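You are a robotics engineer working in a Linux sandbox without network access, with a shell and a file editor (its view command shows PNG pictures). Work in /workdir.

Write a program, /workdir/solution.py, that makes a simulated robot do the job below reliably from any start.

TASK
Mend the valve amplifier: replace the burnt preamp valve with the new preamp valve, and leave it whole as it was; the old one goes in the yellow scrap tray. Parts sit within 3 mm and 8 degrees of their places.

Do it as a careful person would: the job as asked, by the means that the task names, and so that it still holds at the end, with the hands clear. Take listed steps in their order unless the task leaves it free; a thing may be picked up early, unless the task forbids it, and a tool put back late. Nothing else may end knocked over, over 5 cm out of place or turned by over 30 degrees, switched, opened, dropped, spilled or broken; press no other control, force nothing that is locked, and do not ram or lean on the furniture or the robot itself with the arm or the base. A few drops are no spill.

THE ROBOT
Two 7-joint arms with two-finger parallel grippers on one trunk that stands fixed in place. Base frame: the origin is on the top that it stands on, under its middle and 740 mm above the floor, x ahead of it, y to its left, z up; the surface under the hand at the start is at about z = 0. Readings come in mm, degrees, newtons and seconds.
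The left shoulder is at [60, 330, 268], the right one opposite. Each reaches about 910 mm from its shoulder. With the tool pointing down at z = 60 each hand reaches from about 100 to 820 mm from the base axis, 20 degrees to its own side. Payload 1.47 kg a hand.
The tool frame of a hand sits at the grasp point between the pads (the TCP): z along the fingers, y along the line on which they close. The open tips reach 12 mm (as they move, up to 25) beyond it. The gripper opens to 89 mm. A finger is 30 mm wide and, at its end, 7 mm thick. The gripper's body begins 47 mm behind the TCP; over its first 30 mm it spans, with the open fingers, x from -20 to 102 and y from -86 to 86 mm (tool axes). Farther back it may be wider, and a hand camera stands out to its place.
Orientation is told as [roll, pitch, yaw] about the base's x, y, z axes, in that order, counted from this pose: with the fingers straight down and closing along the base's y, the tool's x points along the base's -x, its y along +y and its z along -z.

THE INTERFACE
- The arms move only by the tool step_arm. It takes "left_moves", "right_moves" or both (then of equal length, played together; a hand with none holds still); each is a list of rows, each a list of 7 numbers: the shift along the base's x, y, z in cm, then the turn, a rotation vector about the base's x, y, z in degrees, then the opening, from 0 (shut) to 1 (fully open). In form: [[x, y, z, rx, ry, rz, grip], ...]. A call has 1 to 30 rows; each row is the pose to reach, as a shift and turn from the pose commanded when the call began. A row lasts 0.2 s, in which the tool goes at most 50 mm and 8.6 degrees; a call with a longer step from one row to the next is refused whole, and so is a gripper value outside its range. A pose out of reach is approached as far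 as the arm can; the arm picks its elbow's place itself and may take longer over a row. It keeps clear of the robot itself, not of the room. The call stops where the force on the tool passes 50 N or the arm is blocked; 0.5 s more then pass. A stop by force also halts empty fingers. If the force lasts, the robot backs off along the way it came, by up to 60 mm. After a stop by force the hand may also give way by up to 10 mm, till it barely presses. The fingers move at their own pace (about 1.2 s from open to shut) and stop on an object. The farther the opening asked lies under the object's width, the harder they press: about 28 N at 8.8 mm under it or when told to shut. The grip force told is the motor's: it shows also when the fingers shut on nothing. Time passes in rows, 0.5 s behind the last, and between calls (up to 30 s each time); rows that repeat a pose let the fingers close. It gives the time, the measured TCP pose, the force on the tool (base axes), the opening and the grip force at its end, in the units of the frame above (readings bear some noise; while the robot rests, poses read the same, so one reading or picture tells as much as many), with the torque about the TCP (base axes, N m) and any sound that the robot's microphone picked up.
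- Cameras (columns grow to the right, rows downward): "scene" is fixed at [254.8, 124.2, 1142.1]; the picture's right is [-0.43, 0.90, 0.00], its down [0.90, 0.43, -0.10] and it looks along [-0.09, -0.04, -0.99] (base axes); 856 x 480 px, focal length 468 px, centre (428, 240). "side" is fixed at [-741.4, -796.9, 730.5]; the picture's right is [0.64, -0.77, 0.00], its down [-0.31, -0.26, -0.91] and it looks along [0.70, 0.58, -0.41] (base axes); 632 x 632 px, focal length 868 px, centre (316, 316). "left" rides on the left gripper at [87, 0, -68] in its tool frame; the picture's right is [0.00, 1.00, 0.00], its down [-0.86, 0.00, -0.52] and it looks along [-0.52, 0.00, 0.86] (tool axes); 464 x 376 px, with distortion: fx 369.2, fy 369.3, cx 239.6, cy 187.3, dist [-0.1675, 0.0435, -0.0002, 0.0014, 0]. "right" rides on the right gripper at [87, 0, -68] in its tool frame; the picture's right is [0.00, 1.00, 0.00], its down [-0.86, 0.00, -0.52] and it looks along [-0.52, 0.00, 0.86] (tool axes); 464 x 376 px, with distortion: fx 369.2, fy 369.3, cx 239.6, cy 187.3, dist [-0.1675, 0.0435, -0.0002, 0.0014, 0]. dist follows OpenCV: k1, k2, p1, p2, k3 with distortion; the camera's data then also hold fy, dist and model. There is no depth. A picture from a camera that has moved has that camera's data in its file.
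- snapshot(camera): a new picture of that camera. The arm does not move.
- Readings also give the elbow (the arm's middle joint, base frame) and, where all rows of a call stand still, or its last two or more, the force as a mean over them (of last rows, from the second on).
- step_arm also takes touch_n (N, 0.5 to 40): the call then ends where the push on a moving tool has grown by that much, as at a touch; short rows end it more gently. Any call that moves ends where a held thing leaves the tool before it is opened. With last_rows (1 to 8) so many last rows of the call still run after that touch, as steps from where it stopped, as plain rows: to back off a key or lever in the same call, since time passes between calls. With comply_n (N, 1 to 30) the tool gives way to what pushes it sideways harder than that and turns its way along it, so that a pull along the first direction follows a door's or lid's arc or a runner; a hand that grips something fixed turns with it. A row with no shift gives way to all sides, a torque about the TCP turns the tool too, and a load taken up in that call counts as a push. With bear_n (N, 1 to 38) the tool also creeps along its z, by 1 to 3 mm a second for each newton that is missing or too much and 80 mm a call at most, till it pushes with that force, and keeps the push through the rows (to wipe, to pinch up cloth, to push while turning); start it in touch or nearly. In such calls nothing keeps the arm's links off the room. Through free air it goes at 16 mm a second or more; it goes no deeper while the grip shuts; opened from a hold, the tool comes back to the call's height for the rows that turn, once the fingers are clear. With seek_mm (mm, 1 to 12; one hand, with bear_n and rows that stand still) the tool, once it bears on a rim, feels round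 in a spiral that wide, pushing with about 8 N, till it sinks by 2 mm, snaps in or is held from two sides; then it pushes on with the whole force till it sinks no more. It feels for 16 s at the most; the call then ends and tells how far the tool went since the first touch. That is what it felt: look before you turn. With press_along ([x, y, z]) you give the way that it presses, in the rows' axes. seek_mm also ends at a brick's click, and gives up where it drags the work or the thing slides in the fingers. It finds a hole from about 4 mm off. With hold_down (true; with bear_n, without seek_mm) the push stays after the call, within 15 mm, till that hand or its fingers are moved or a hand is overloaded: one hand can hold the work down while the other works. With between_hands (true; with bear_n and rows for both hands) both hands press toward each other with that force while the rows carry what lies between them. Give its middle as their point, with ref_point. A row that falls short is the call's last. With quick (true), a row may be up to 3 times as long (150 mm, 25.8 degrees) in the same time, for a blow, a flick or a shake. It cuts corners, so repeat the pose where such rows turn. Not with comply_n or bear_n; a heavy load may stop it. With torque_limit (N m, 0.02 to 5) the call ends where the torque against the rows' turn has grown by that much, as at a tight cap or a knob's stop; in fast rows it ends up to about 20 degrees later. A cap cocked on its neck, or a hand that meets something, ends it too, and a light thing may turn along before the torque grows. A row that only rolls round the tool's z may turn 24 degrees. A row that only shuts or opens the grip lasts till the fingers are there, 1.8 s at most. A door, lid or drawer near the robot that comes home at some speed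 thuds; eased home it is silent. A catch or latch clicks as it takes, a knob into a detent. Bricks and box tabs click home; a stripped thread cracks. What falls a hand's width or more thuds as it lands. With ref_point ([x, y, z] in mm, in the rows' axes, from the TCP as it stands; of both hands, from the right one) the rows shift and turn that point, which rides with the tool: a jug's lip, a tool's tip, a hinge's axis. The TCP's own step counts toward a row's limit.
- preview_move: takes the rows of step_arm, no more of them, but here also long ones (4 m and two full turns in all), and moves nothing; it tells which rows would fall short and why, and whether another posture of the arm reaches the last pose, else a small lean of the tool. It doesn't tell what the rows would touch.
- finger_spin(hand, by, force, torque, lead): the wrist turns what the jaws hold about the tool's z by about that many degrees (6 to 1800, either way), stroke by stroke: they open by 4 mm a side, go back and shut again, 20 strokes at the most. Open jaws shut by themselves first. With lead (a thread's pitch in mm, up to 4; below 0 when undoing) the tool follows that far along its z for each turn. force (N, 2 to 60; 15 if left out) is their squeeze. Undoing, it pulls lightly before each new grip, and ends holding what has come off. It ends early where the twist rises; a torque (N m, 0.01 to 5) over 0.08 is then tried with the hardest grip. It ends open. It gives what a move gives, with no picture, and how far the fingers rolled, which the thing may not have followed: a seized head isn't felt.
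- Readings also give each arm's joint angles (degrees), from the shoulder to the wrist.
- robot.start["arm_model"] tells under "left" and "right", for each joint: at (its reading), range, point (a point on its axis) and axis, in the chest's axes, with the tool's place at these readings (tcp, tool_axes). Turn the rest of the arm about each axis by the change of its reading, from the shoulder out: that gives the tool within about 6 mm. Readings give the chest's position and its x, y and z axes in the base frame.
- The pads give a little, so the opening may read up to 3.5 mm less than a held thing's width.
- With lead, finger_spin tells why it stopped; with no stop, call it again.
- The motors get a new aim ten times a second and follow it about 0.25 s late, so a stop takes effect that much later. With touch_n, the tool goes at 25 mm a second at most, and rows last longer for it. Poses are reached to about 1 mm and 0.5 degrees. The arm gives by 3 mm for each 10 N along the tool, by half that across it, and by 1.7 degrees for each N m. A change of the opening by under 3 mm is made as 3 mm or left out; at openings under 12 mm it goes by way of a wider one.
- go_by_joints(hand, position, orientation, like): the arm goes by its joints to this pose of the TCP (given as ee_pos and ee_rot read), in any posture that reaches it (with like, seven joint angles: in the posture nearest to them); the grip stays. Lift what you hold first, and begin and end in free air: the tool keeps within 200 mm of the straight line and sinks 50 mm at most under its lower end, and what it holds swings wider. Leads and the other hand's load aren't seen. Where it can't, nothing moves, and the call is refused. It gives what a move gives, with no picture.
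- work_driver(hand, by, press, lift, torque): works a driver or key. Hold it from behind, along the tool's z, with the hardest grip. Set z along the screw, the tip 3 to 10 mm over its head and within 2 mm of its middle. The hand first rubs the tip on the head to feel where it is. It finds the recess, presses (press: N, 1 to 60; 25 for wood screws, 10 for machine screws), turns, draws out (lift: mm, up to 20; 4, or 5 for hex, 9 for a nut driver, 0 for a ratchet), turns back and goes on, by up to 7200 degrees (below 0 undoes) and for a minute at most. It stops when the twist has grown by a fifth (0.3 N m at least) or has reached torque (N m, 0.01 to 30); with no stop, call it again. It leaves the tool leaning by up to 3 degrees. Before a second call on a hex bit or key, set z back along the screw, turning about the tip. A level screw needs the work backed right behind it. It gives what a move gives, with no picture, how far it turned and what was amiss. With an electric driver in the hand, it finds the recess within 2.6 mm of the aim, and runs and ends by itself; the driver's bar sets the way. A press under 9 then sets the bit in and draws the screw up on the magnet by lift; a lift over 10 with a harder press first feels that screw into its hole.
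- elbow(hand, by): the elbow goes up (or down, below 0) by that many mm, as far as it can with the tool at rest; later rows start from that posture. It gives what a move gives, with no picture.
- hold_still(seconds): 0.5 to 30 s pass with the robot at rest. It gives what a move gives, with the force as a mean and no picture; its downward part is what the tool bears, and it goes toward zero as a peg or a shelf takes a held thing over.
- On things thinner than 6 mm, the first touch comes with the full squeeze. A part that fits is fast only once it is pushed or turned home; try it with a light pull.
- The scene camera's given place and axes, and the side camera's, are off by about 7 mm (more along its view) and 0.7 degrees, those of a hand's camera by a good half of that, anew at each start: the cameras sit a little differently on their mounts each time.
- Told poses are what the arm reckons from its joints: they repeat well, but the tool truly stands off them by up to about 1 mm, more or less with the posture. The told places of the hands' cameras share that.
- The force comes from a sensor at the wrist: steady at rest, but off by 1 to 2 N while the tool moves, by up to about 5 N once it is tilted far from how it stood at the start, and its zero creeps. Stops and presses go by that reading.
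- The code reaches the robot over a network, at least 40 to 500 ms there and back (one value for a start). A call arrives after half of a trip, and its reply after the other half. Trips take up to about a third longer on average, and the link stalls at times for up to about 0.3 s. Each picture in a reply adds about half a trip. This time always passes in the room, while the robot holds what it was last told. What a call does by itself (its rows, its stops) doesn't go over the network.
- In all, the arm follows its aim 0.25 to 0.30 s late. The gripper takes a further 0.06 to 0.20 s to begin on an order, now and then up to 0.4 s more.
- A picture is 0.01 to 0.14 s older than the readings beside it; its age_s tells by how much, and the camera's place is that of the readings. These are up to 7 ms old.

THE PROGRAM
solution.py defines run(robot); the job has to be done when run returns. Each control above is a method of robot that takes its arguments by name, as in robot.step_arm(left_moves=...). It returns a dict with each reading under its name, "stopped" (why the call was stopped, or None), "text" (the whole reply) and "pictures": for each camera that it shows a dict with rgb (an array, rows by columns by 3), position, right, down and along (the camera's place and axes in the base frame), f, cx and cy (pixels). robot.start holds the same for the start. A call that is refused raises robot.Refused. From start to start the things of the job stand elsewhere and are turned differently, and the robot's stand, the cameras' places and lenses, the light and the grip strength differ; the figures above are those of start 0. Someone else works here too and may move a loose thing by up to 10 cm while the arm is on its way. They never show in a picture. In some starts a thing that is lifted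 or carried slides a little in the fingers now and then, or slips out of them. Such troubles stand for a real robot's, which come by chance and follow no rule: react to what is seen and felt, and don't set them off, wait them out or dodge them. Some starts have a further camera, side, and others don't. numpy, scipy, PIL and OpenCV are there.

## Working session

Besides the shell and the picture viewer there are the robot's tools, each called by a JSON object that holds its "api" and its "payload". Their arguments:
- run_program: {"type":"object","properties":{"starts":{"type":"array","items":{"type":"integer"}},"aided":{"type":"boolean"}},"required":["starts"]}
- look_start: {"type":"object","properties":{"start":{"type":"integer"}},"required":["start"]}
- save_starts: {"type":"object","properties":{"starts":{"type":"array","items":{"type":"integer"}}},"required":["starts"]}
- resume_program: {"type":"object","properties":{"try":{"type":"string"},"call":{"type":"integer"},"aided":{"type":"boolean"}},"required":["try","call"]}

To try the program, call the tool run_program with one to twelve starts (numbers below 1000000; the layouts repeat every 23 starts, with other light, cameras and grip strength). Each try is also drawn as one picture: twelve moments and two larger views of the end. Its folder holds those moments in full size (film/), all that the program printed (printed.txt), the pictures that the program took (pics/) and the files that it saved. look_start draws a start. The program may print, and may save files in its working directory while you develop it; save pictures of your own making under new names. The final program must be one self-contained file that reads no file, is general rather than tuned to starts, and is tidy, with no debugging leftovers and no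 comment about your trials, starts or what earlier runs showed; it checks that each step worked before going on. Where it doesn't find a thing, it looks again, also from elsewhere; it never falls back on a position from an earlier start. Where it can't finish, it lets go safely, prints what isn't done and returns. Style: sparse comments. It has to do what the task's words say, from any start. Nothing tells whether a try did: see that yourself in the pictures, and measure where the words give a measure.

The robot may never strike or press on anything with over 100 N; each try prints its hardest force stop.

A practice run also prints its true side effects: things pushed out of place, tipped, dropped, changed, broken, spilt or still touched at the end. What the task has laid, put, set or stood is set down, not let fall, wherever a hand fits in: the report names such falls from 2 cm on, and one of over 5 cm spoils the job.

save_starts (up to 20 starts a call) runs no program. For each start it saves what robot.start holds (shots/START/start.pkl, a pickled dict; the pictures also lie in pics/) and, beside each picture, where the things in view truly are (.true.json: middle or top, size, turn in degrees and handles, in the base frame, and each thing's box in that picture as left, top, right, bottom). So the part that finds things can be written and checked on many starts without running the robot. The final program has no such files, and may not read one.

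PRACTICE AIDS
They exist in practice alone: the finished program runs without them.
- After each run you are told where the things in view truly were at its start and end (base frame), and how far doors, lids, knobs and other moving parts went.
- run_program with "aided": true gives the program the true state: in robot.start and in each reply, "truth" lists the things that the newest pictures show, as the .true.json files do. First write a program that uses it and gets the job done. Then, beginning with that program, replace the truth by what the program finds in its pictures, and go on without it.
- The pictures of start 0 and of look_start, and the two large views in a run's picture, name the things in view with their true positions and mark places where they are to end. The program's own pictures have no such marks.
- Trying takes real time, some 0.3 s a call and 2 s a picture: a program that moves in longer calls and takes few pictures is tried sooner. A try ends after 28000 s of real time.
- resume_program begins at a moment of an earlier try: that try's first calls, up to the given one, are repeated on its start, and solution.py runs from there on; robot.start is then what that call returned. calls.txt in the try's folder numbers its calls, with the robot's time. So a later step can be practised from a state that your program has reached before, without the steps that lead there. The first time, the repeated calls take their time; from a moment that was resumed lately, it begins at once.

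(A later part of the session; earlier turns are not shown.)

```bash
cd /workdir/dev; cat p3_room.py p3_sparts.py p3_tfind.py
```

```text
class Room:
    """Height maps of the things on the table."""
    CELL, CORNER, EDGE, SHELVES = 3., np.array([-210., -570.]), -30, (4, 12, DECK)

    def __init__(self):
        self.xy = self.CORNER + self.CELL * np.moveaxis(np.mgrid[:300, :480], 0, -1)
        self.things, self.top = {}, np.zeros(self.xy.shape[:2])
        self.bare = self.top > 0

    def block(self, pose, half, height):
        return height * (abs((self.xy - pose.p[:2]) @ pose.R[:2, :2]) < np.add(half, 1.5)).all(-1)

    def disc(self, centre, radius, height):
        return height * (np.linalg.norm(self.xy - centre[:2], axis=-1) < radius + 1.5)

    def put(self, name, *shapes):
        self.things[name] = np.max([0 * self.top, *shapes], 0)
        self.top = np.max(list(self.things.values()), 0)

    def cells(self, points):
        index = np.rint((points[..., :2] - self.CORNER) / self.CELL).astype(int)
        return tuple(np.moveaxis(np.clip(index, 0, np.subtract(self.top.shape, 1)), -1, 0))

    def stamp(self, part):
        points, heights = part.pose(part.points(2)), 0 * self.top
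        np.maximum.at(heights, self.cells(points), points[:, 2])
        self.put(part.name, heights)

    def at(self, points):
        return self.top[self.cells(points)]

    def without(self, part):
        rest = copy.copy(self)
        rest.things = dict(self.things)
        rest.put(part.name)
        return rest

    def widened(self, cells):
        wide = copy.copy(self)
        wide.top = ndimage.maximum_filter(self.top, 2 * cells + 1)
        return wide

    def depth(self, points):
        return (self.at(points) - points[..., 2]).max(-1)

    def in_sight(self, eye, points):
        steps = np.arange(12, 230, 12)[:, None]
        return self.depth(points[..., None, :] + unit(eye - points)[..., None, :] * steps) < 0

    def spread(self, view, image, z):
        """A picture laid out on the level z, and where it shows that level."""
        uv = view.pixel(np.dstack([self.xy, np.full(self.top.shape, z)]))
        seen = sample(view.clear, uv)
        return sample(np.float32(image), uv) * seen, seen

    def match(self, views, colour, z, half, within=True):
        """The rectangle that holds the most of a colour, with the least of it round about."""
        shown, seen = np.sum([self.spread(view, view.mask(colour), z) for view in views], 0)
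        shown = shown / np.maximum(seen, 1) * within
        n = int(np.hypot(*half) / self.CELL) + 8
        offsets = self.CELL * np.moveaxis(np.mgrid[-n:n + 1, -n:n + 1], 0, -1)
        best = -1, None
        for yaw in range(-90, 90, 4):
            beyond = (abs(offsets @ spin([0, 0, yaw])[:2, :2]) - half).max(-1)
            inner = np.clip(.5 - beyond / self.CELL, 0, 1)
            outer = (beyond < 15) - inner
            score = cv2.filter2D(shown, -1, inner / inner.sum() - .3 * outer / outer.sum())
            if score.max() > best[0]:
                best = score.max(), Pose().moved(*self.xy.reshape(-1, 2)[score.argmax()], 0, yaw)
        return best

    def scan(self, views):
        """Marks the bare table, and as a steep slope whatever bounds it at the back."""
        level, x = np.median(views[0].light[views[0].mask('grey')]), self.xy[..., 0]
        for view in views:
            calm = np.hypot(*np.gradient(cv2.GaussianBlur(view.light, (0, 0), 1))) < .035
            self.bare |= self.spread(view, view.mask('grey') & calm & (abs(view.light - level) < .45), 0)[0] > .9
        self.bare = ndimage.binary_closing(self.bare)
        unknown = ~self.bare & (self.widened(10).top == 0) & (x > 260) & (np.cumsum(self.bare & (x > 0), 0) > 15)
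        depth = np.cumsum(np.cumsum(ndimage.uniform_filter(unknown * 1., 15) > .6, 0) > 0, 0) * self.CELL
        depth = ndimage.grey_closing(ndimage.grey_opening(depth, (1, 15)), (1, 41))
        self.put('leaflet', np.minimum(2.3 * ndimage.maximum_filter(depth, 15), 285))


class Part:
    """A thing of the job; its pose is that of the middle of its foot, with z toward its head."""
    # How far it may be off (mm along, degrees about x, y, z): where it rests, once gripped, after a carry, at home.
    RESTING, GRIPPED, CARRIED, SEATED = [3, 3, 0, 0, 0, 0], [2, .3, 0, 0, 0, 0], [1.5, .3, 3, 1, 4, 0], [.4, .4, 4, 0, 0, 0]

    def __init__(self, name, width, boxes):
        self.name, self.width, self.span, self.boxes = name, width, width, np.array(boxes, float)
        self.length = self.boxes[..., 2].max()
        self.pose, self.lost, self.marked = Pose(), False, False

    def points(self, step, margin=0):
        return np.concatenate([box_points(low - margin, high + margin, step) for low, high in self.boxes])

    def middle(self):
        return self.pose([0, 0, self.length / 2])

    def upright(self):
        return self.pose.R[2, 2] > .985

    def refit(self, views, spread, pivot=None, reaches=NEAR):
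        """The pose that fits the views, free by spread in the pivot's axes, and the share of the outline that shows."""
        pivot = pivot or self.pose.moved(0, 0, self.length)
        pose = lambda x: pivot @ Pose(x[:3], spin(x[3:])) @ pivot.inverse() @ self.pose
        x, share = fit(views, lambda x, view: self.outline(pose(x), view), np.zeros(6), np.add(spread, .01), reaches)
        log('refit', self.name, len(views), x, share)
        return pose(x), share


class Amplifier(Part):
    """Its frame lies on the table under the middle socket, x toward the back, y toward the preamp socket."""
    HALF, BACK, SOCKET = (70.5, 139.5), 29.5, 56

    def __init__(self):
        super().__init__('amplifier', 141, [([-41, -139.5, 0], [100, 139.5, DECK])])

    def outline(self, pose, view):
        chassis = block_outline(pose.moved(self.BACK, 0), self.HALF, [0, 0, DECK, 0], DECK, view, 14)
        return [(side, REDDER) for side in chassis] + [(pose(circle([71.5, -7.7, 111.4], UP, 13.9)), LIGHTER)]

    def heights(self, room):
        at = self.pose.moved
        blocks = [(self.BACK, 0, self.HALF, DECK), (-48, 19, (9, 36), 45), (71.5, 80, (23, 36), 119), (72, -88, (21, 27), 112)]
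        discs = [(71.5, -7.7, 14, 112), (0, 101, 4, 80), (0, -101, 4, 80),
                 (0, 0, 3, 136), (0, 0, 10, 131), (0, -56, 3, 128), (0, -56, 10, 123)]
        return ([room.block(at(x, y), half, z) for x, y, half, z in blocks]
                + [room.disc(at(x, y).p, radius, z) for x, y, radius, z in discs])


class Socket(Part):
    def __init__(self):
        super().__init__('socket', 23, [([-11, -11, 0], [11, 11, 8.3])])
        self.empty = False

    def outline(self, pose, view):
        mark = [(pose.moved(-19, 0)(side), LIGHTER) for side in rectangle((4.2, 1.7), .3, 5)]
        rims = [(pose(circle(UP * self.length, UP, radius)), side * LIGHTER) for radius, side in ((11.3, 1), (6.3, -1))]
        return mark + rims * self.empty


class Cage(Part):
    ROOF, GRIP, PUSH = 87, 116, 22
    RESTING, GRIPPED, CARRIED, SEATED = [3, 3, 0, 0, 0, 4], [2, .3, 0, 0, 0, 1], [1.5, .3, 3, 1, 4, 8], [.4, .4, 4, 0, 0, 2]

    def __init__(self):
        super().__init__('cage', 12, [([-33, -92, 0], [33, 92, self.ROOF]), ([-14, -111, 0], [14, 111, 4]),
                                      ([-6, -25, self.ROOF], [6, 25, 110])])

    def outline(self, pose, view):
        handle = block_outline(pose, (6, 25), self.ROOF + .5, 109.3, view)
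        return [(side, WARMER) for side in handle] + [(pose(side), None) for side in rectangle((32.8, 92), self.ROOF, 16)]

    def grasps(self):
        return [(0, self.width, self.pose([0, 0, self.GRIP]), self.pose.R @ tool(90))]


class Rod(Part):
    """A round part whose straight shank ends at the height top; base is the radius that it stands on."""

    def __init__(self, name, width, length, top, shank, base):
        super().__init__(name, width, [([-width / 2, -width / 2, 0], [width / 2, width / 2, length])])
        self.top, self.shank, self.base = top, shank, base
        self.domed, self.looks = top < length, LOOKS[name]

    def points(self, step, margin=0):
        points = super().points(step, margin)
        points[:, :2] /= np.maximum(np.linalg.norm(points[:, :2], axis=1, keepdims=True) / (self.width / 2 + margin), 1)
        return points

    def grasps(self):
        """Cost, width, place and axes of each grip; it is cheap to hold a rod so that it can be stood up."""
        options, shank = [], self.pose(np.arange(10, self.length - 12)[:, None] * UP)
        corners = np.concatenate([box_points(low, high, 300) for low, high in hand_boxes(self.width + 14)])
        leans = 0, -12, -24, -36, -46, -60, -75, -90, 15, 30, 45, 58, 68, 90
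        for lean, yaw in product(leans, range(0, 360, 15 if self.upright() else 6)):
            T = self.pose.R @ tool(yaw, lean)
            tilt = np.degrees(np.arccos(np.clip(-T[2, 2], -1, 1)))
            if tilt > 50 or abs(T[2, 1]) > .45:
                continue
            cost = np.hypot(lean, tilt) + 40 * abs(T[2, 1]) + self.marked * min(abs(yaw - 180) / 10, 6)
            for down, back in product((20, 31), (14, 17, 20, 21.5, 23, 26, 29)):
                p = self.pose([0, 0, self.length - down]) - T[:, 2] * back
                x, _, z = ((shank - p) @ T).T
                covered = ((abs(x) < 14) & (z < 21.8) & (z > -10)).sum()
                stands = (self.pose.inverse() @ Pose(p, T))(corners)[:, 2].min() > 4
                if covered >= 12:
                    options.append((cost + 100 * (not stands) + down / 3 + back / 2 + max(15 - covered, 0), self.width, p, T))
        for turn, lean in product((90, -90), (0, 10, -10, 20, -20, 30, -30)) if abs(self.pose.R[2, 2]) < .2 else ():
            T = tool(bearing(self.pose.R[:, 2]) + turn, lean)
            options += [(240 + abs(lean) + back, self.length, self.middle() - T[:, 2] * back, T) for back in (15, 17, 19)]
        return options


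class Shield(Rod):
    GRIP, PUSH = 51, 20

    def __init__(self):
        super().__init__('shield', 26, 57, 57, 57, 13)

    def outline(self, pose, view):
        return [(pose(circle(UP * self.length, UP, radius)), colour) for radius, colour in ((13.1, None), (5.5, -LIGHTER))]


class Valve(Rod):
    """Once it is marked, its x axis points to the red stripe."""
    GRIP, PUSH, SKIN = 48, 16, 10.7
    GRIPPED, CARRIED, SEATED = [2, 0, 0, 0, 0, 6], [0, 0, 3, 0, 0, 6], [0, 0, 4, 0, 0, 6]

    def __init__(self, name):
        super().__init__(name, 21, 54, 39.5, 32, 6)

    def outline(self, pose, view):
        stripe = pose @ Pose([self.SKIN, 0, 16], spin([0, 90, 0]))
        return [(stripe(side), REDDER) for side in rectangle((8.5, 1.25), 0, 6)]

    def find_stripe(self, views, room):
        """Turns the pose toward the narrow red ridge on the glass, if the views show one."""
        normals = circle(0, UP, 1, 180) @ frame(UP)
        skin = self.pose(self.SKIN * normals[:, None] + np.linspace(11, 21, 6)[:, None] * UP)
        ridges = []
        for view in views:
            uv = view.pixel(skin)
            red = sample(np.float32(view.hue[..., 0]), uv)
            ridge = np.median(red - np.maximum(np.roll(red, 8, 0), np.roll(red, -8, 0)), 1)
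            facing = normals @ self.pose.R.T @ unit(view.eye - self.middle())
            seen = (sample(view.clear, uv).min(1) > .5) & room.in_sight(view.eye, skin[:, 2])
            ridges.append(ndimage.gaussian_filter1d(ridge, 1.5, mode='wrap') * seen * np.clip(5 * facing, 0, 1))
        turn = np.max(ridges, 0).argmax()
        log('stripe', np.max(ridges, 1), 2 * turn)
        self.marked = np.max(ridges) > .15
        if self.marked:
            self.pose = self.pose.moved(0, 0, 0, 2 * turn)
        return self.marked


class Finder:
    """Scores guesses at a rod's pose by how its shape shows in some views.

    A guess is a row: x and y of the top of the shank, the level that the rod rests on, its bearing and its tilt."""

    def __init__(self, rod, views, room, near):
        self.rod, self.views, self.room, self.near = rod, views, room.without(rod), near
        self.props = self.room.widened(4)
        self.cues, self.bustle = [], []
        for view in views:
            scale = view.K[0, 0] / np.linalg.norm(view.eye - near)
            light = cv2.GaussianBlur(view.light, (0, 0), np.sqrt(max((.7 * scale) ** 2 - .5, .1)))
            slope = np.hypot(*np.gradient(light)) * scale
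            self.cues.append(np.float32(np.dstack([light, slope / (slope + .045), view.hue])))
            plain = np.maximum(1 - np.linalg.norm(view.hue, axis=-1) / .4, 0)
            self.bustle.append(cv2.GaussianBlur(np.float32(self.cues[-1][..., 1] * plain), (0, 0), 7 * scale))

    def poses(self, guesses):
        rod = self.rod
        x, y, level, yaw, tilt = guesses.T
        cos, sin, yaw = np.cos(np.radians(tilt)), np.sin(np.radians(tilt)), np.radians(yaw)
        rise = np.max([rod.top * cos + rod.base * sin, rod.shank * cos + rod.width / 2 * sin], 0)
        return np.c_[x, y, level + rise], np.c_[sin * np.cos(yaw), sin * np.sin(yaw), cos]

    def pose(self, guess):
        (head,), (axis,) = self.poses(guess[None])
        return Pose(head, frame(axis)).moved(0, 0, -self.rod.top)

    def guess(self, pose):
        head, axis = pose([0, 0, self.rod.top]), pose.R[:, 2]
        guess = np.array([[*head[:2], 0, bearing(axis), np.degrees(np.arccos(np.clip(axis[2], -1, 1)))]])
        guess[0, 4] = 0 if guess[0, 4] < 10 else 90 if guess[0, 4] > 82 else guess[0, 4]
        guess[0, 2] = head[2] - self.poses(guess)[0][0, 2]
        return guess

    def traits(self, view, cues, heads, axes):
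        radius, shank, dome = self.rod.width / 2, self.rod.shank, self.rod.domed
        rays = unit(view.eye - heads)
        facing = (axes * rays).sum(1, keepdims=True)
        across = unit(np.cross(axes, rays) + 1e-6)
        head, foot, right, ahead = (view.pixel(heads + offset) @ [[1], [1j]] for offset in
                                    (0, -shank * axes, radius * across, radius * np.cross(rays, across)))
        shrink = 1 / (1 + facing * shank / np.linalg.norm(view.eye - heads, axis=1, keepdims=True)) - 1

        def probe(down, x, y, image=cues):
            """The cues at a share of the way down the shank, and x, y radii to its side and toward its head."""
            z = head + (foot - head) * down + (1 + shrink * down) * ((right - head) * x + (ahead - head) * y)
            return sample(image, np.stack([z.real, z.imag], -1))

        def rims(gap):
            x, y = np.cos(np.linspace(.45, 2.7, 5)), np.sin(np.linspace(.45, 2.7, 5))
            return dict(side=probe(np.repeat([.1, .37, .63, .9], 2), np.tile([1, -1], 4) * (1 + gap), 0),
                        head=probe(0, x * (1 + gap), y * (np.maximum(abs(facing), dome) + gap)),
                        foot=probe(1, x * (1 + gap), -y * (abs(facing) + gap)), neck=probe(0, x * .85, -y * (facing + gap)))

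        def front(down, x, depth=1., shift=0.):
            return probe(down, x, shift - facing * np.sqrt(depth ** 2 - x ** 2))

        def end(down, size):
            return probe(down, size * around[0], size * around[1] * abs(facing))[..., 0]

        def comb(down):
            """How much more the light changes across the axis than along it."""
            light = probe(np.repeat([down - .05, down + .05], 9), np.tile(np.linspace(-.6, .6, 9), 2), 0)[..., 0].reshape(-1, 2, 9)
            return np.tanh((abs(np.diff(light, axis=2)).mean(1) - abs(np.diff(light, axis=1))[:, 0, 1:]) / .1)

        inner, outer, three = rims(-.26), rims(.28), np.array([-.45, 0, .45])
        around = np.cos(np.arange(6) * np.pi / 3), np.sin(np.arange(6) * np.pi / 3)
        cap = probe(0, .38 * around[0], .38 * around[1] + .25 * dome * (1 - abs(facing)))
        body = front(np.repeat([.25, .5, .7], 3), np.tile(three, 3))
        outside = np.concatenate([outer['side'], outer['head'], outer['foot']], 1)
        ground = np.median(outside[..., 0], 1)[:, None]
        found = dict(busy_cap=np.c_[cap[..., 1], inner['head'][..., 1]], busy_body=body[..., 1], busy_ground=outside[..., 1],
                     tint=np.minimum(np.linalg.norm(np.concatenate([cap, body], 1)[..., 2:], axis=-1) / .4, 1),
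                     cap=np.tanh((cap[..., 0] - ground) / .4), band=np.tanh((body[:, :3, 0] - ground) / .4),
                     core=np.tanh((body[:, 3:, 0] - ground) / .4))
        for name in inner:
            change = outer[name] - inner[name]
            found['dark_' + name] = np.tanh(change[..., 0] / .25)
            found['sharp_' + name] = np.tanh(abs(change[..., 0]) / .25 + abs(change[..., 2:]).sum(-1) / .25)
        sideways = np.clip(2.5 - 3 * abs(facing), 0, 1)
        if dome:
            rings = [front(np.repeat([.11, .84], 3), np.tile(three, 2), .86, shift)[..., 0] for shift in (0, -.2, .2)]
            pip = probe(-.37, np.array([0, -.55, .55]), 0)
            red = probe(np.repeat([.6, .8], 11), np.tile(np.linspace(-1.25, 1.25, 11), 2), 0)[..., 2].reshape(-1, 2, 11).mean(1)
            found.update(rings=np.tanh((rings[0] - (rings[1] + rings[2]) / 2) / .08),
                         pip=np.tanh((pip[:, 1:, 0].min(1, keepdims=True) - pip[:, :1, 0]) / .15) * sideways,
                         pins=comb(1.13) * sideways, comb_cap=comb(-.14) * sideways, busy_pins=probe(1.13, three, 0)[..., 1] * sideways,
                         busy_pip=(pip[:, :1, 1] - pip[:, 1:, 1]) * sideways, busy_beyond=probe(1.37, three, 0)[..., 1] * sideways,
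                         dark_plate=np.tanh((front(.02, three)[..., 0] - front(-.1, three)[..., 0]) / .3) * sideways,
                         bright_pins=np.tanh((probe(1.13, three, 0)[..., 0] - probe(.94, three, 0)[..., 0]) / .3) * sideways,
                         stripe=np.tanh((red[:, 1:-1] - np.maximum(red[:, 2:], red[:, :-2])).max(1, keepdims=True) / .15))
        else:
            found.update(hole=np.tanh((end(0, .72) - end(0, .15) - .2) / .4) * np.clip(3 * facing - .3, 0, 1),
                         mouth=np.tanh((end(1, 1.1) - end(1, .65)) / .3) * np.clip(-3 * facing - .3, 0, 1),
                         streak=np.tanh((body[..., 0].reshape(-1, 3, 3).max(2) - inner['side'][..., 0].mean(1)[:, None]) / .5))
        seen = probe(np.array([0, 0, 0, 1]), np.array([-1, 0, 1, 0]), np.array([0, 1, 0, 0]), view.clear).min(1) > .5
        return {name: values.mean(1) for name, values in found.items()}, seen & self.room.in_sight(view.eye, heads + 4 * UP)

    def mean_traits(self, guesses):
        found = [self.traits(view, cues, *self.poses(guesses)) for view, cues in zip(self.views, self.cues)]
        count = sum(seen for _, seen in found)
        return {name: sum(traits[name] * seen for traits, seen in found) / np.maximum(count, 1) for name in found[0][0]}, count

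    def score(self, guesses):
        traits, count = self.mean_traits(guesses)
        heads, axes = self.poses(guesses)
        level, tilt = guesses[:, 2], guesses[:, 4]
        score = np.where(tilt == 0, *(sum(weight * traits.get(name, 1) for name, weight in looks.items()) for looks in self.rod.looks))
        sunk = self.room.depth(heads[:, None] - axes[:, None] * self.rod.shank * [[0], [.5], [1]]) + 2
        unpropped = (tilt < 32) | (self.props.at(heads) < level + 8)
        seen = count / len(self.views)
        return (np.minimum(score, score * np.sqrt(seen)) - 3 * (1 - seen) - 9 * (seen == 0)
                - np.clip(sunk / 6, 0, 5) - (tilt % 90 > 0) * (.3 + 4 * unpropped) - (level > 30))

    def seeds(self, radius):
        xy = self.room.xy[self.room.xy[..., 0] > Room.EDGE]
        top, seeds = self.room.at(xy), []
        places = np.r_[np.c_[xy, 0 * top][top < 30], np.c_[xy, top][np.isin(top, Room.SHELVES)]]
        away = np.linalg.norm(places[:, :2] - self.near[:2], axis=1)
        places = places[away < radius + away.min()]
        for tilt, turns in ((0, 1), (45, 10), (72, 14), (90, 20)):
            guesses = np.c_[places, np.full((len(places), 2), [0, tilt])]
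            heads = self.poses(guesses)[0]
            seen = [sample(view.clear, view.pixel(heads)) * self.room.in_sight(view.eye, heads + 4 * UP) for view in self.views]
            busy = sum(sample(image, view.pixel(heads)) * share for view, image, share in zip(self.views, self.bustle, seen))
            best = np.argsort(-busy / np.maximum(sum(seen), 1))[:900]
            seeds += [guesses[best] + [0, 0, 0, yaw, 0] for yaw in np.arange(turns) * 360 / turns]
        return np.concatenate(seeds)

    def refine(self, guesses, rounds=6, step=2.):
        """The best guesses after some rounds of trying out their neighbours, and their scores."""
        random = np.random.default_rng(0)
        for i in range(rounds):
            guesses = guesses[:max(120 >> i, 6)]
            nudges = random.normal(size=(len(guesses), 40, 5)) * [1, 1, 0, 4, 4] * step * .7 ** i
            nudges[:, 0] = 0
            nudges[..., 4] *= guesses[:, 4:] % 90 > 0
            tried = guesses[:, None] + nudges
            scores = self.score(tried.reshape(-1, 5)).reshape(len(guesses), -1)
            order = np.argsort(-scores.max(1))
            guesses, scores = tried[order, scores.argmax(1)[order]], scores.max(1)[order]
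        return guesses, scores

    def search(self, radius):
        seeds = self.seeds(radius)
        return self.refine(seeds[np.argsort(-self.score(seeds))])
```

```bash
cd /workdir/dev; cat p4_job.py
```

```text
class Worker:
    """The left arm with its camera: looking, travelling, picking up and setting down."""

    def __init__(self, robot):
        self.robot, self.room = robot, Room()
        self.arm, self.other = Arm(robot, 'left'), Arm(robot, 'right')
        picture, arm, room = robot.start['pictures']['left'], self.arm, self.room
        self.told = arm.rot.T @ (picture['position'] - arm.pos), arm.rot.T @ camera_axes(picture)
        self.mount, self.grey, self.floor = self.told, 0., 300
        self.held = self.in_hand = None
        columns = [room.disc(foot - [back, 0, 0], 63 - back / 3, 900)
                   for foot, back in product((arm.shoulder, self.other.shoulder), (0, 45))]
        room.put('robot', *columns, room.disc(np.zeros(3), 46, 45), room.block(Pose([-9, 0, 0]), (81, 25), 100),
                 room.block(Pose([-100, 0, 0]), (90, 25), 900))

    def take(self):
        picture = self.robot.snapshot(camera='left')['pictures']['left']
        return picture, self.arm.pos, camera_axes(picture) @ self.told[1].T

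    def view(self):
        return View(*self.take(), self.mount, self.arm.width, self.grey)

    def hull(self, opening, margin):
        """Points on the hand in tool axes; its body gets a wider margin than the fingers."""
        return np.concatenate([box_points(low - margin - 3 * (i > 5), high + margin + 3 * (i > 5), 9 if i < 6 else 18)
                               for i, (low, high) in enumerate(hand_boxes(opening))])

    def forearm_lift(self, p, T):
        points = self.arm.forearm(p, T)
        heights = self.room.at(points)
        return (heights * (heights < TALL) - points[:, 2]).max()

    def fits(self, p, T, hull, room, wrist_range=160):
        return (p[0] > room.EDGE and self.arm.may_reach(p, T, wrist_range)
                and room.depth(p + hull @ T.T) < 0 and self.forearm_lift(p, T) < 0)

    def routes(self, p, T):
        """Rows to a pose that pass over the things on the table and round the robot's own columns."""
        arm, held = self.arm, self.held
        hull = self.hull(held.span if held else arm.grip, 10)
        if held:
            hull = np.r_[hull, self.in_hand(held.points(9, 10))]
        poses = [(arm.p, arm.T)] + arm.path(arm.p, arm.T, p, T, np.clip(np.linalg.norm(p - arm.p) / 24, .1, 8), 2.5)
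        share = np.linspace(0, 1, len(poses))
        floor, sag = self.floor * (np.linalg.norm((p - arm.p)[:2]) > 50), 14 if held else 0
        wide, tracks = self.room.widened(6), []
        for bow in ((0, 0), (45, 0), (90, 0), (140, 0), (0, 45), (0, 110), (0, -45), (60, 60), (60, -60), (-40, 0)):
            track = np.array([q for q, _ in poses]) + np.sin(np.pi * share)[:, None] * [*bow, 0]
            points = np.array([q + hull @ R.T for q, (_, R) in zip(track, poses)])
            heights = self.room.at(points)
            lift = np.maximum((np.maximum(heights * (heights < TALL) + sag, floor) - points[..., 2]).max(1), 0)
            lift = np.maximum(lift, [self.forearm_lift(q, R) for q, (_, R) in zip(track, poses)])
            crowded = (heights > TALL).sum() / 3 + (wide.at(points) > TALL).sum() / 15
            tracks.append((crowded + np.hypot(*bow) / 4 + lift.max(), track, lift))
        for _, track, lift in sorted(tracks, key=itemgetter(0))[:3]:
            away = abs(np.arange(len(poses)) - np.arange(len(poses))[:, None])
            track[:, 2] = (track[:, 2] + lift - 8 * np.maximum(away - 2, 0)).max(1)
            fine = [(q, R) for q, (_, R) in zip(track, poses)]
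            fine = arm.path(arm.p, arm.T, *fine[0], 8, 2.5) + fine + arm.path(*fine[-1], p, T, 8, 2.5)
            yield thin_out([(arm.p, arm.T)] + fine, 44) + [(p, T)] * 2

    def travel(self, p, T, then=None):
        """Goes to a pose if there is a way, and if the place then is in reach from there."""
        self.arm.raise_elbow()
        for rows in self.routes(np.array(p, float), T):
            if self.arm.reaches(rows + ([] if then is None else [(then, T)])):
                check(self.arm.follow(rows), 'the arm was stopped on its way')
                return True
        return False

    def aim(self, target, yaw, distance, pitch=0.):
        T = tool(yaw, pitch)
        return target - T @ (self.mount[0] + distance * self.mount[1][:, 2]), T

    def look_round(self, target, distance, count=3):
        """Views of a point from sides as different as the room allows."""
        arm, room, hull, options = self.arm, self.room, self.hull(self.arm.grip, 10), []
        ring = circle(target, UP, 6, 4)
        ring[:, 2] = np.maximum(ring[:, 2], np.minimum(room.at(ring), target[2] + 35))
        for side in range(0, 360, 15):
            for farther, skew, slant in product((0, 45, 100), (0, 35, -35), (30, 21, 40)):
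                eye, T = target + spin([0, 0, side]) @ spin([0, -slant, 0]) @ UP * (distance + farther), tool(side + skew)
                p = eye - T @ self.mount[0]
                if self.fits(p, T, hull, room, 150) and room.in_sight(eye, ring).all():
                    options.append((arm.wrist_angle(p, T) - skew, p, T))
                    break
        if not options:
            return []
        angles = np.array([option[0] for option in options])
        span = min(np.ptp(angles), 85 * (count - 1))
        now = arm.wrist_angle(arm.p, arm.T)
        middle = np.clip(now, angles.min() + span / 2, angles.max() - span / 2)
        views, used = [], []
        for wanted in middle + np.linspace(-.5, .5, count) * span * (1 if now < middle else -1):
            for _ in range(min(8, len(options))):
                options.sort(key=lambda option: abs(option[0] - wanted) + sum(abs(option[0] - a) < 35 for a in used) * 150)
                angle, p, T = options.pop(0)
                if self.travel(p, T):
                    views.append(self.view())
                    used.append(angle)
                    break
        return views

    def places_round(self, point):
        """Where to look for a thing last known at a point: there, and then farther and farther afield."""
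        places = [np.array([x, y, 25.]) for x, y in product((40, 250, 460), (-420, -210, 0, 210, 420, 630))]
        places = [place for place in places if np.linalg.norm(place - point) > 90 and self.room.at(place) < TALL]
        return [point] + sorted(places, key=lambda place: np.linalg.norm(place - point))[:7]

    def leads(self, rod):
        """Points that are worth a close look for a rod."""
        if not rod.lost:
            yield rod.middle(), []
        for place in self.places_round(rod.middle()):
            self.room.put(rod.name)
            log('TAG', rod.name, 'far')
            views, tried = self.look_round(place, 340), []
            if not views:
                continue
            finder = Finder(rod, views, self.room, place)
            for guess, score in zip(*finder.search(190)):
                if score > -3 and len(tried) < 2 and all(np.linalg.norm(guess[:2] - other) > 40 for other in tried):
                    tried.append(guess[:2])
                    log('lead', guess, score)
                    rod.pose = finder.pose(guess)
                    self.room.stamp(rod)
                    yield rod.middle(), views

    def locate_rod(self, rod, count):
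        best, rod.marked = (-3, rod.pose, None), False
        self.arm.move(grip=rod.width + 30)
        for doubts, (point, far) in enumerate(self.leads(rod)):
            log('TAG', rod.name, 'near')
            views = self.look_round(point, 210, count)
            if not views:
                continue
            guesses, scores = Finder(rod, views + far, self.room, point).search(45)
            finder = Finder(rod, views, self.room, point)
            guesses, scores = finder.refine(guesses[:1].repeat(6, 0), 4, 1.)
            log('found', guesses[0], scores[0])
            best = max(best, (scores[0], finder.pose(guesses[0]), views), key=itemgetter(0))
            if best[0] > max(-.8 - doubts, -2.5):
                break
        _, rod.pose, views = best
        rod.lost = not views
        self.room.put(rod.name)
        check(views, f'the {rod.name} is nowhere to be seen')
        self.room.stamp(rod)
        return views

    def reach_for(self, part):
        """Brings the open hand over the best grip that the room allows, and returns its place."""
        arm, room, tried = self.arm, self.room.without(part), []
        wide, now, grasps, options = room.widened(1), arm.wrist_angle(arm.p, arm.T), part.grasps(), []
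        tiers = (18, 1.5, 0), (11, 1.5, 30), (8, 0, 120)
        for span, (play, margin, surcharge) in product({grasp[1] for grasp in grasps}, tiers):
            hull = self.hull(span + play, margin)
            for cost, width, p, T in grasps:
                if width == span and self.fits(p, T, hull, room, 178):
                    wrist, tight = arm.wrist_angle(p, T), wide.depth(p + hull @ T.T) > 0
                    cost += surcharge + abs(wrist - now) / 400 + 50 * (abs(wrist) > 165) + 60 * tight
                    options.append((cost, span, span + play, p, T))
        for _, part.span, opening, p, T in sorted(options, key=itemgetter(0)):
            if len(tried) < 30 and (opening, id(T)) not in tried:
                tried.append((opening, id(T)))
                if opening != arm.grip:
                    arm.move(grip=opening)
                if self.travel(p + HOVER * UP, T, then=p):
                    log('grasp', _, opening, p, rotvec(T @ DOWN))
                    return p
        raise Trouble(f'the {part.name} is out of reach')

    def take_hold(self, part, p, T):
        arm = self.arm
        arm.move(p + HOVER * UP, T, rest=1)
        arm.move(p, step=5, rest=1, touch_n=4)
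        check(np.linalg.norm(arm.pos - p) < 4, f'the fingers met something over the {part.name}')
        arm.move(grip=0)
        check(abs(arm.width - part.span) < 3, f'the fingers missed the {part.name}')

    def carry(self, part, height):
        arm = self.arm
        self.held, self.in_hand = part, Pose(arm.pos, arm.T).inverse() @ part.pose
        self.room.put(part.name)
        check(arm.follow([(arm.p + UP * z, arm.T) for z in np.r_[2:16:2, 20:height:8, height]]),
              f'the {part.name} did not come up')

    def follow_held(self):
        self.held.pose = Pose(self.arm.pos, self.arm.T) @ self.in_hand

    def gauge(self, view):
        """Measures again how the held part sits in the fingers."""
        part, hand = self.held, Pose(self.arm.pos, self.arm.T)
        self.follow_held()
        pivot = Pose(part.pose([0, 0, part.length]), hand.R)
        unmoved = part.refit([view], np.divide(part.CARRIED, 6), pivot, (3, 2))[1]
        pose, share = max((part.refit([view], part.CARRIED, pivot, reaches) for reaches in (NEAR, FAR)), key=itemgetter(1))
        check(share > .35, f'the {part.name} is askew in the fingers')
        slid = pose.gap(part.pose) > 3.5 or np.linalg.norm(rotvec(pose.R @ part.pose.R.T)) > 2
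        if isinstance(part, Valve) or (slid and share > unmoved + .1):
            self.in_hand = hand.inverse() @ pose

    def pose_for(self, pose):
        """The tool pose that brings the held part to a pose."""
        hand = pose @ self.in_hand.inverse()
        return hand.p, hand.R

    def let_go(self):
        arm, part = self.arm, self.held
        self.follow_held()
        arm.move(grip=part.span + 14)
        self.held, part.lost = None, False
        self.room.stamp(part)
        above = part.pose(part.points(99))[:, 2].max() - arm.p[2] + 36
        arm.move(arm.p + UP * max(above, HOVER), step=12, rest=1)

    def lower(self, p, force, play=8):
        """Goes down until the held part touches; tells how far that was above the expected height."""
        arm = self.arm
        arm.move(p - UP * play, step=3, touch_n=force)
        check(arm.width > self.held.span - 3, f'the {self.held.name} slipped out')
        return arm.pos[2] - p[2] if 'changed by as much' in arm.text else -np.inf

    def free_spots(self, half, near):
        """Places on the bare table for a rectangle in line with a pose, the nearest to it first."""
        room = self.room
        taken = ~room.bare | (room.top > 0)
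        n = int(np.hypot(*half) / room.CELL) + 1
        offsets = room.CELL * np.moveaxis(np.mgrid[-n:n + 1, -n:n + 1], 0, -1)
        inside = np.float32((abs(offsets @ near.R[:2, :2]) <= half).all(-1))
        blocked = cv2.filter2D(np.float32(taken), -1, inside)
        elbow_room = ndimage.distance_transform_edt(room.top < 40) * room.CELL
        reach = np.linalg.norm(room.xy - self.arm.shoulder[:2], axis=-1)
        cost = np.linalg.norm(room.xy - near.p[:2], axis=-1) + 4 * np.maximum(95 - elbow_room, 0) + 5 * blocked
        cost += 2 * np.maximum(280 - reach, 0) + 1e3 * ((reach < 215) | (reach > 700) | (room.xy[..., 0] < 100))
        for _ in range(10):
            spot = room.xy.reshape(-1, 2)[cost.argmin()]
            yield Pose(np.r_[spot, 0], near.R)
            cost[np.linalg.norm(room.xy - spot, axis=-1) < 50] = 1e6

    def ways_down(self, hull, stand):
        """Tool poses that put the held part on the origin, turned every way: one list for standing, one for lying."""
        part = self.held
        if not isinstance(part, Rod):
            return [[self.in_hand.inverse()]]
        x, _, z = self.in_hand.R[:, 2]
        lean, ways = np.degrees(np.arctan2(x, -z)), []
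        pitches = [lean, lean - 90 * np.sign(lean)] if part.span == part.width else [0]
        for pitch in pitches if stand else sorted(pitches, key=abs):
            R = tool(0, pitch) @ self.in_hand.R
            lying = R[2, 2] < .7
            hand = Pose(UP * lying * part.width / 2 - R[:, 2] * [1, 1, 0] * part.length / 2, R) @ self.in_hand.inverse()
            hand.p[2] += lying * np.clip(.5 - hand(hull)[:, 2].min(), 0, 14)
            ways.append([Pose().moved(0, 0, 0, yaw) @ hand for yaw in range(0, 360, 15) if abs(pitch) < 72])
        return ways

    def set_down(self, spots, stand=True):
        arm, part, wide = self.arm, self.held, self.room.widened(8)
        hull, now = self.hull(part.span + 14, 1), arm.wrist_angle(arm.p, arm.T)
        for hands, spot in product(self.ways_down(hull, stand), spots):
            options = []
            for p, T in (((spot @ hand).p, (spot @ hand).R) for hand in hands):
                wrist, steep = arm.wrist_angle(p, T), T[2, 2] > -.85
                # A steeply tilted hand has to point across the arm, or the elbow swings out.
                if self.fits(p, T, hull, self.room) and not (steep and (abs(wrist) < 80 or wide.depth(arm.forearm(p, T)) > 0)):
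                    options.append((abs(abs(wrist) - 115) if steep else abs(wrist - now) + abs(wrist) / 2, steep, p, T))
            for _, steep, p, T in sorted(options, key=itemgetter(0))[:5]:
                if steep and not (self.travel(p + UP * 230, tool(swing_twist(T)[1])) and self.travel(p + UP * 200, T, then=p)):
                    continue
                if self.travel(p + UP * 26, T, then=p):
                    slid = self.lower(p, 2)
                    if -10 < slid < 26:
                        self.in_hand = Pose(-UP @ T * max(slid - 2, 0)) @ self.in_hand
                        return self.let_go()
                    arm.move(p + UP * HOVER)
                    break
        raise Trouble(f'there is no place for the {part.name}')
```

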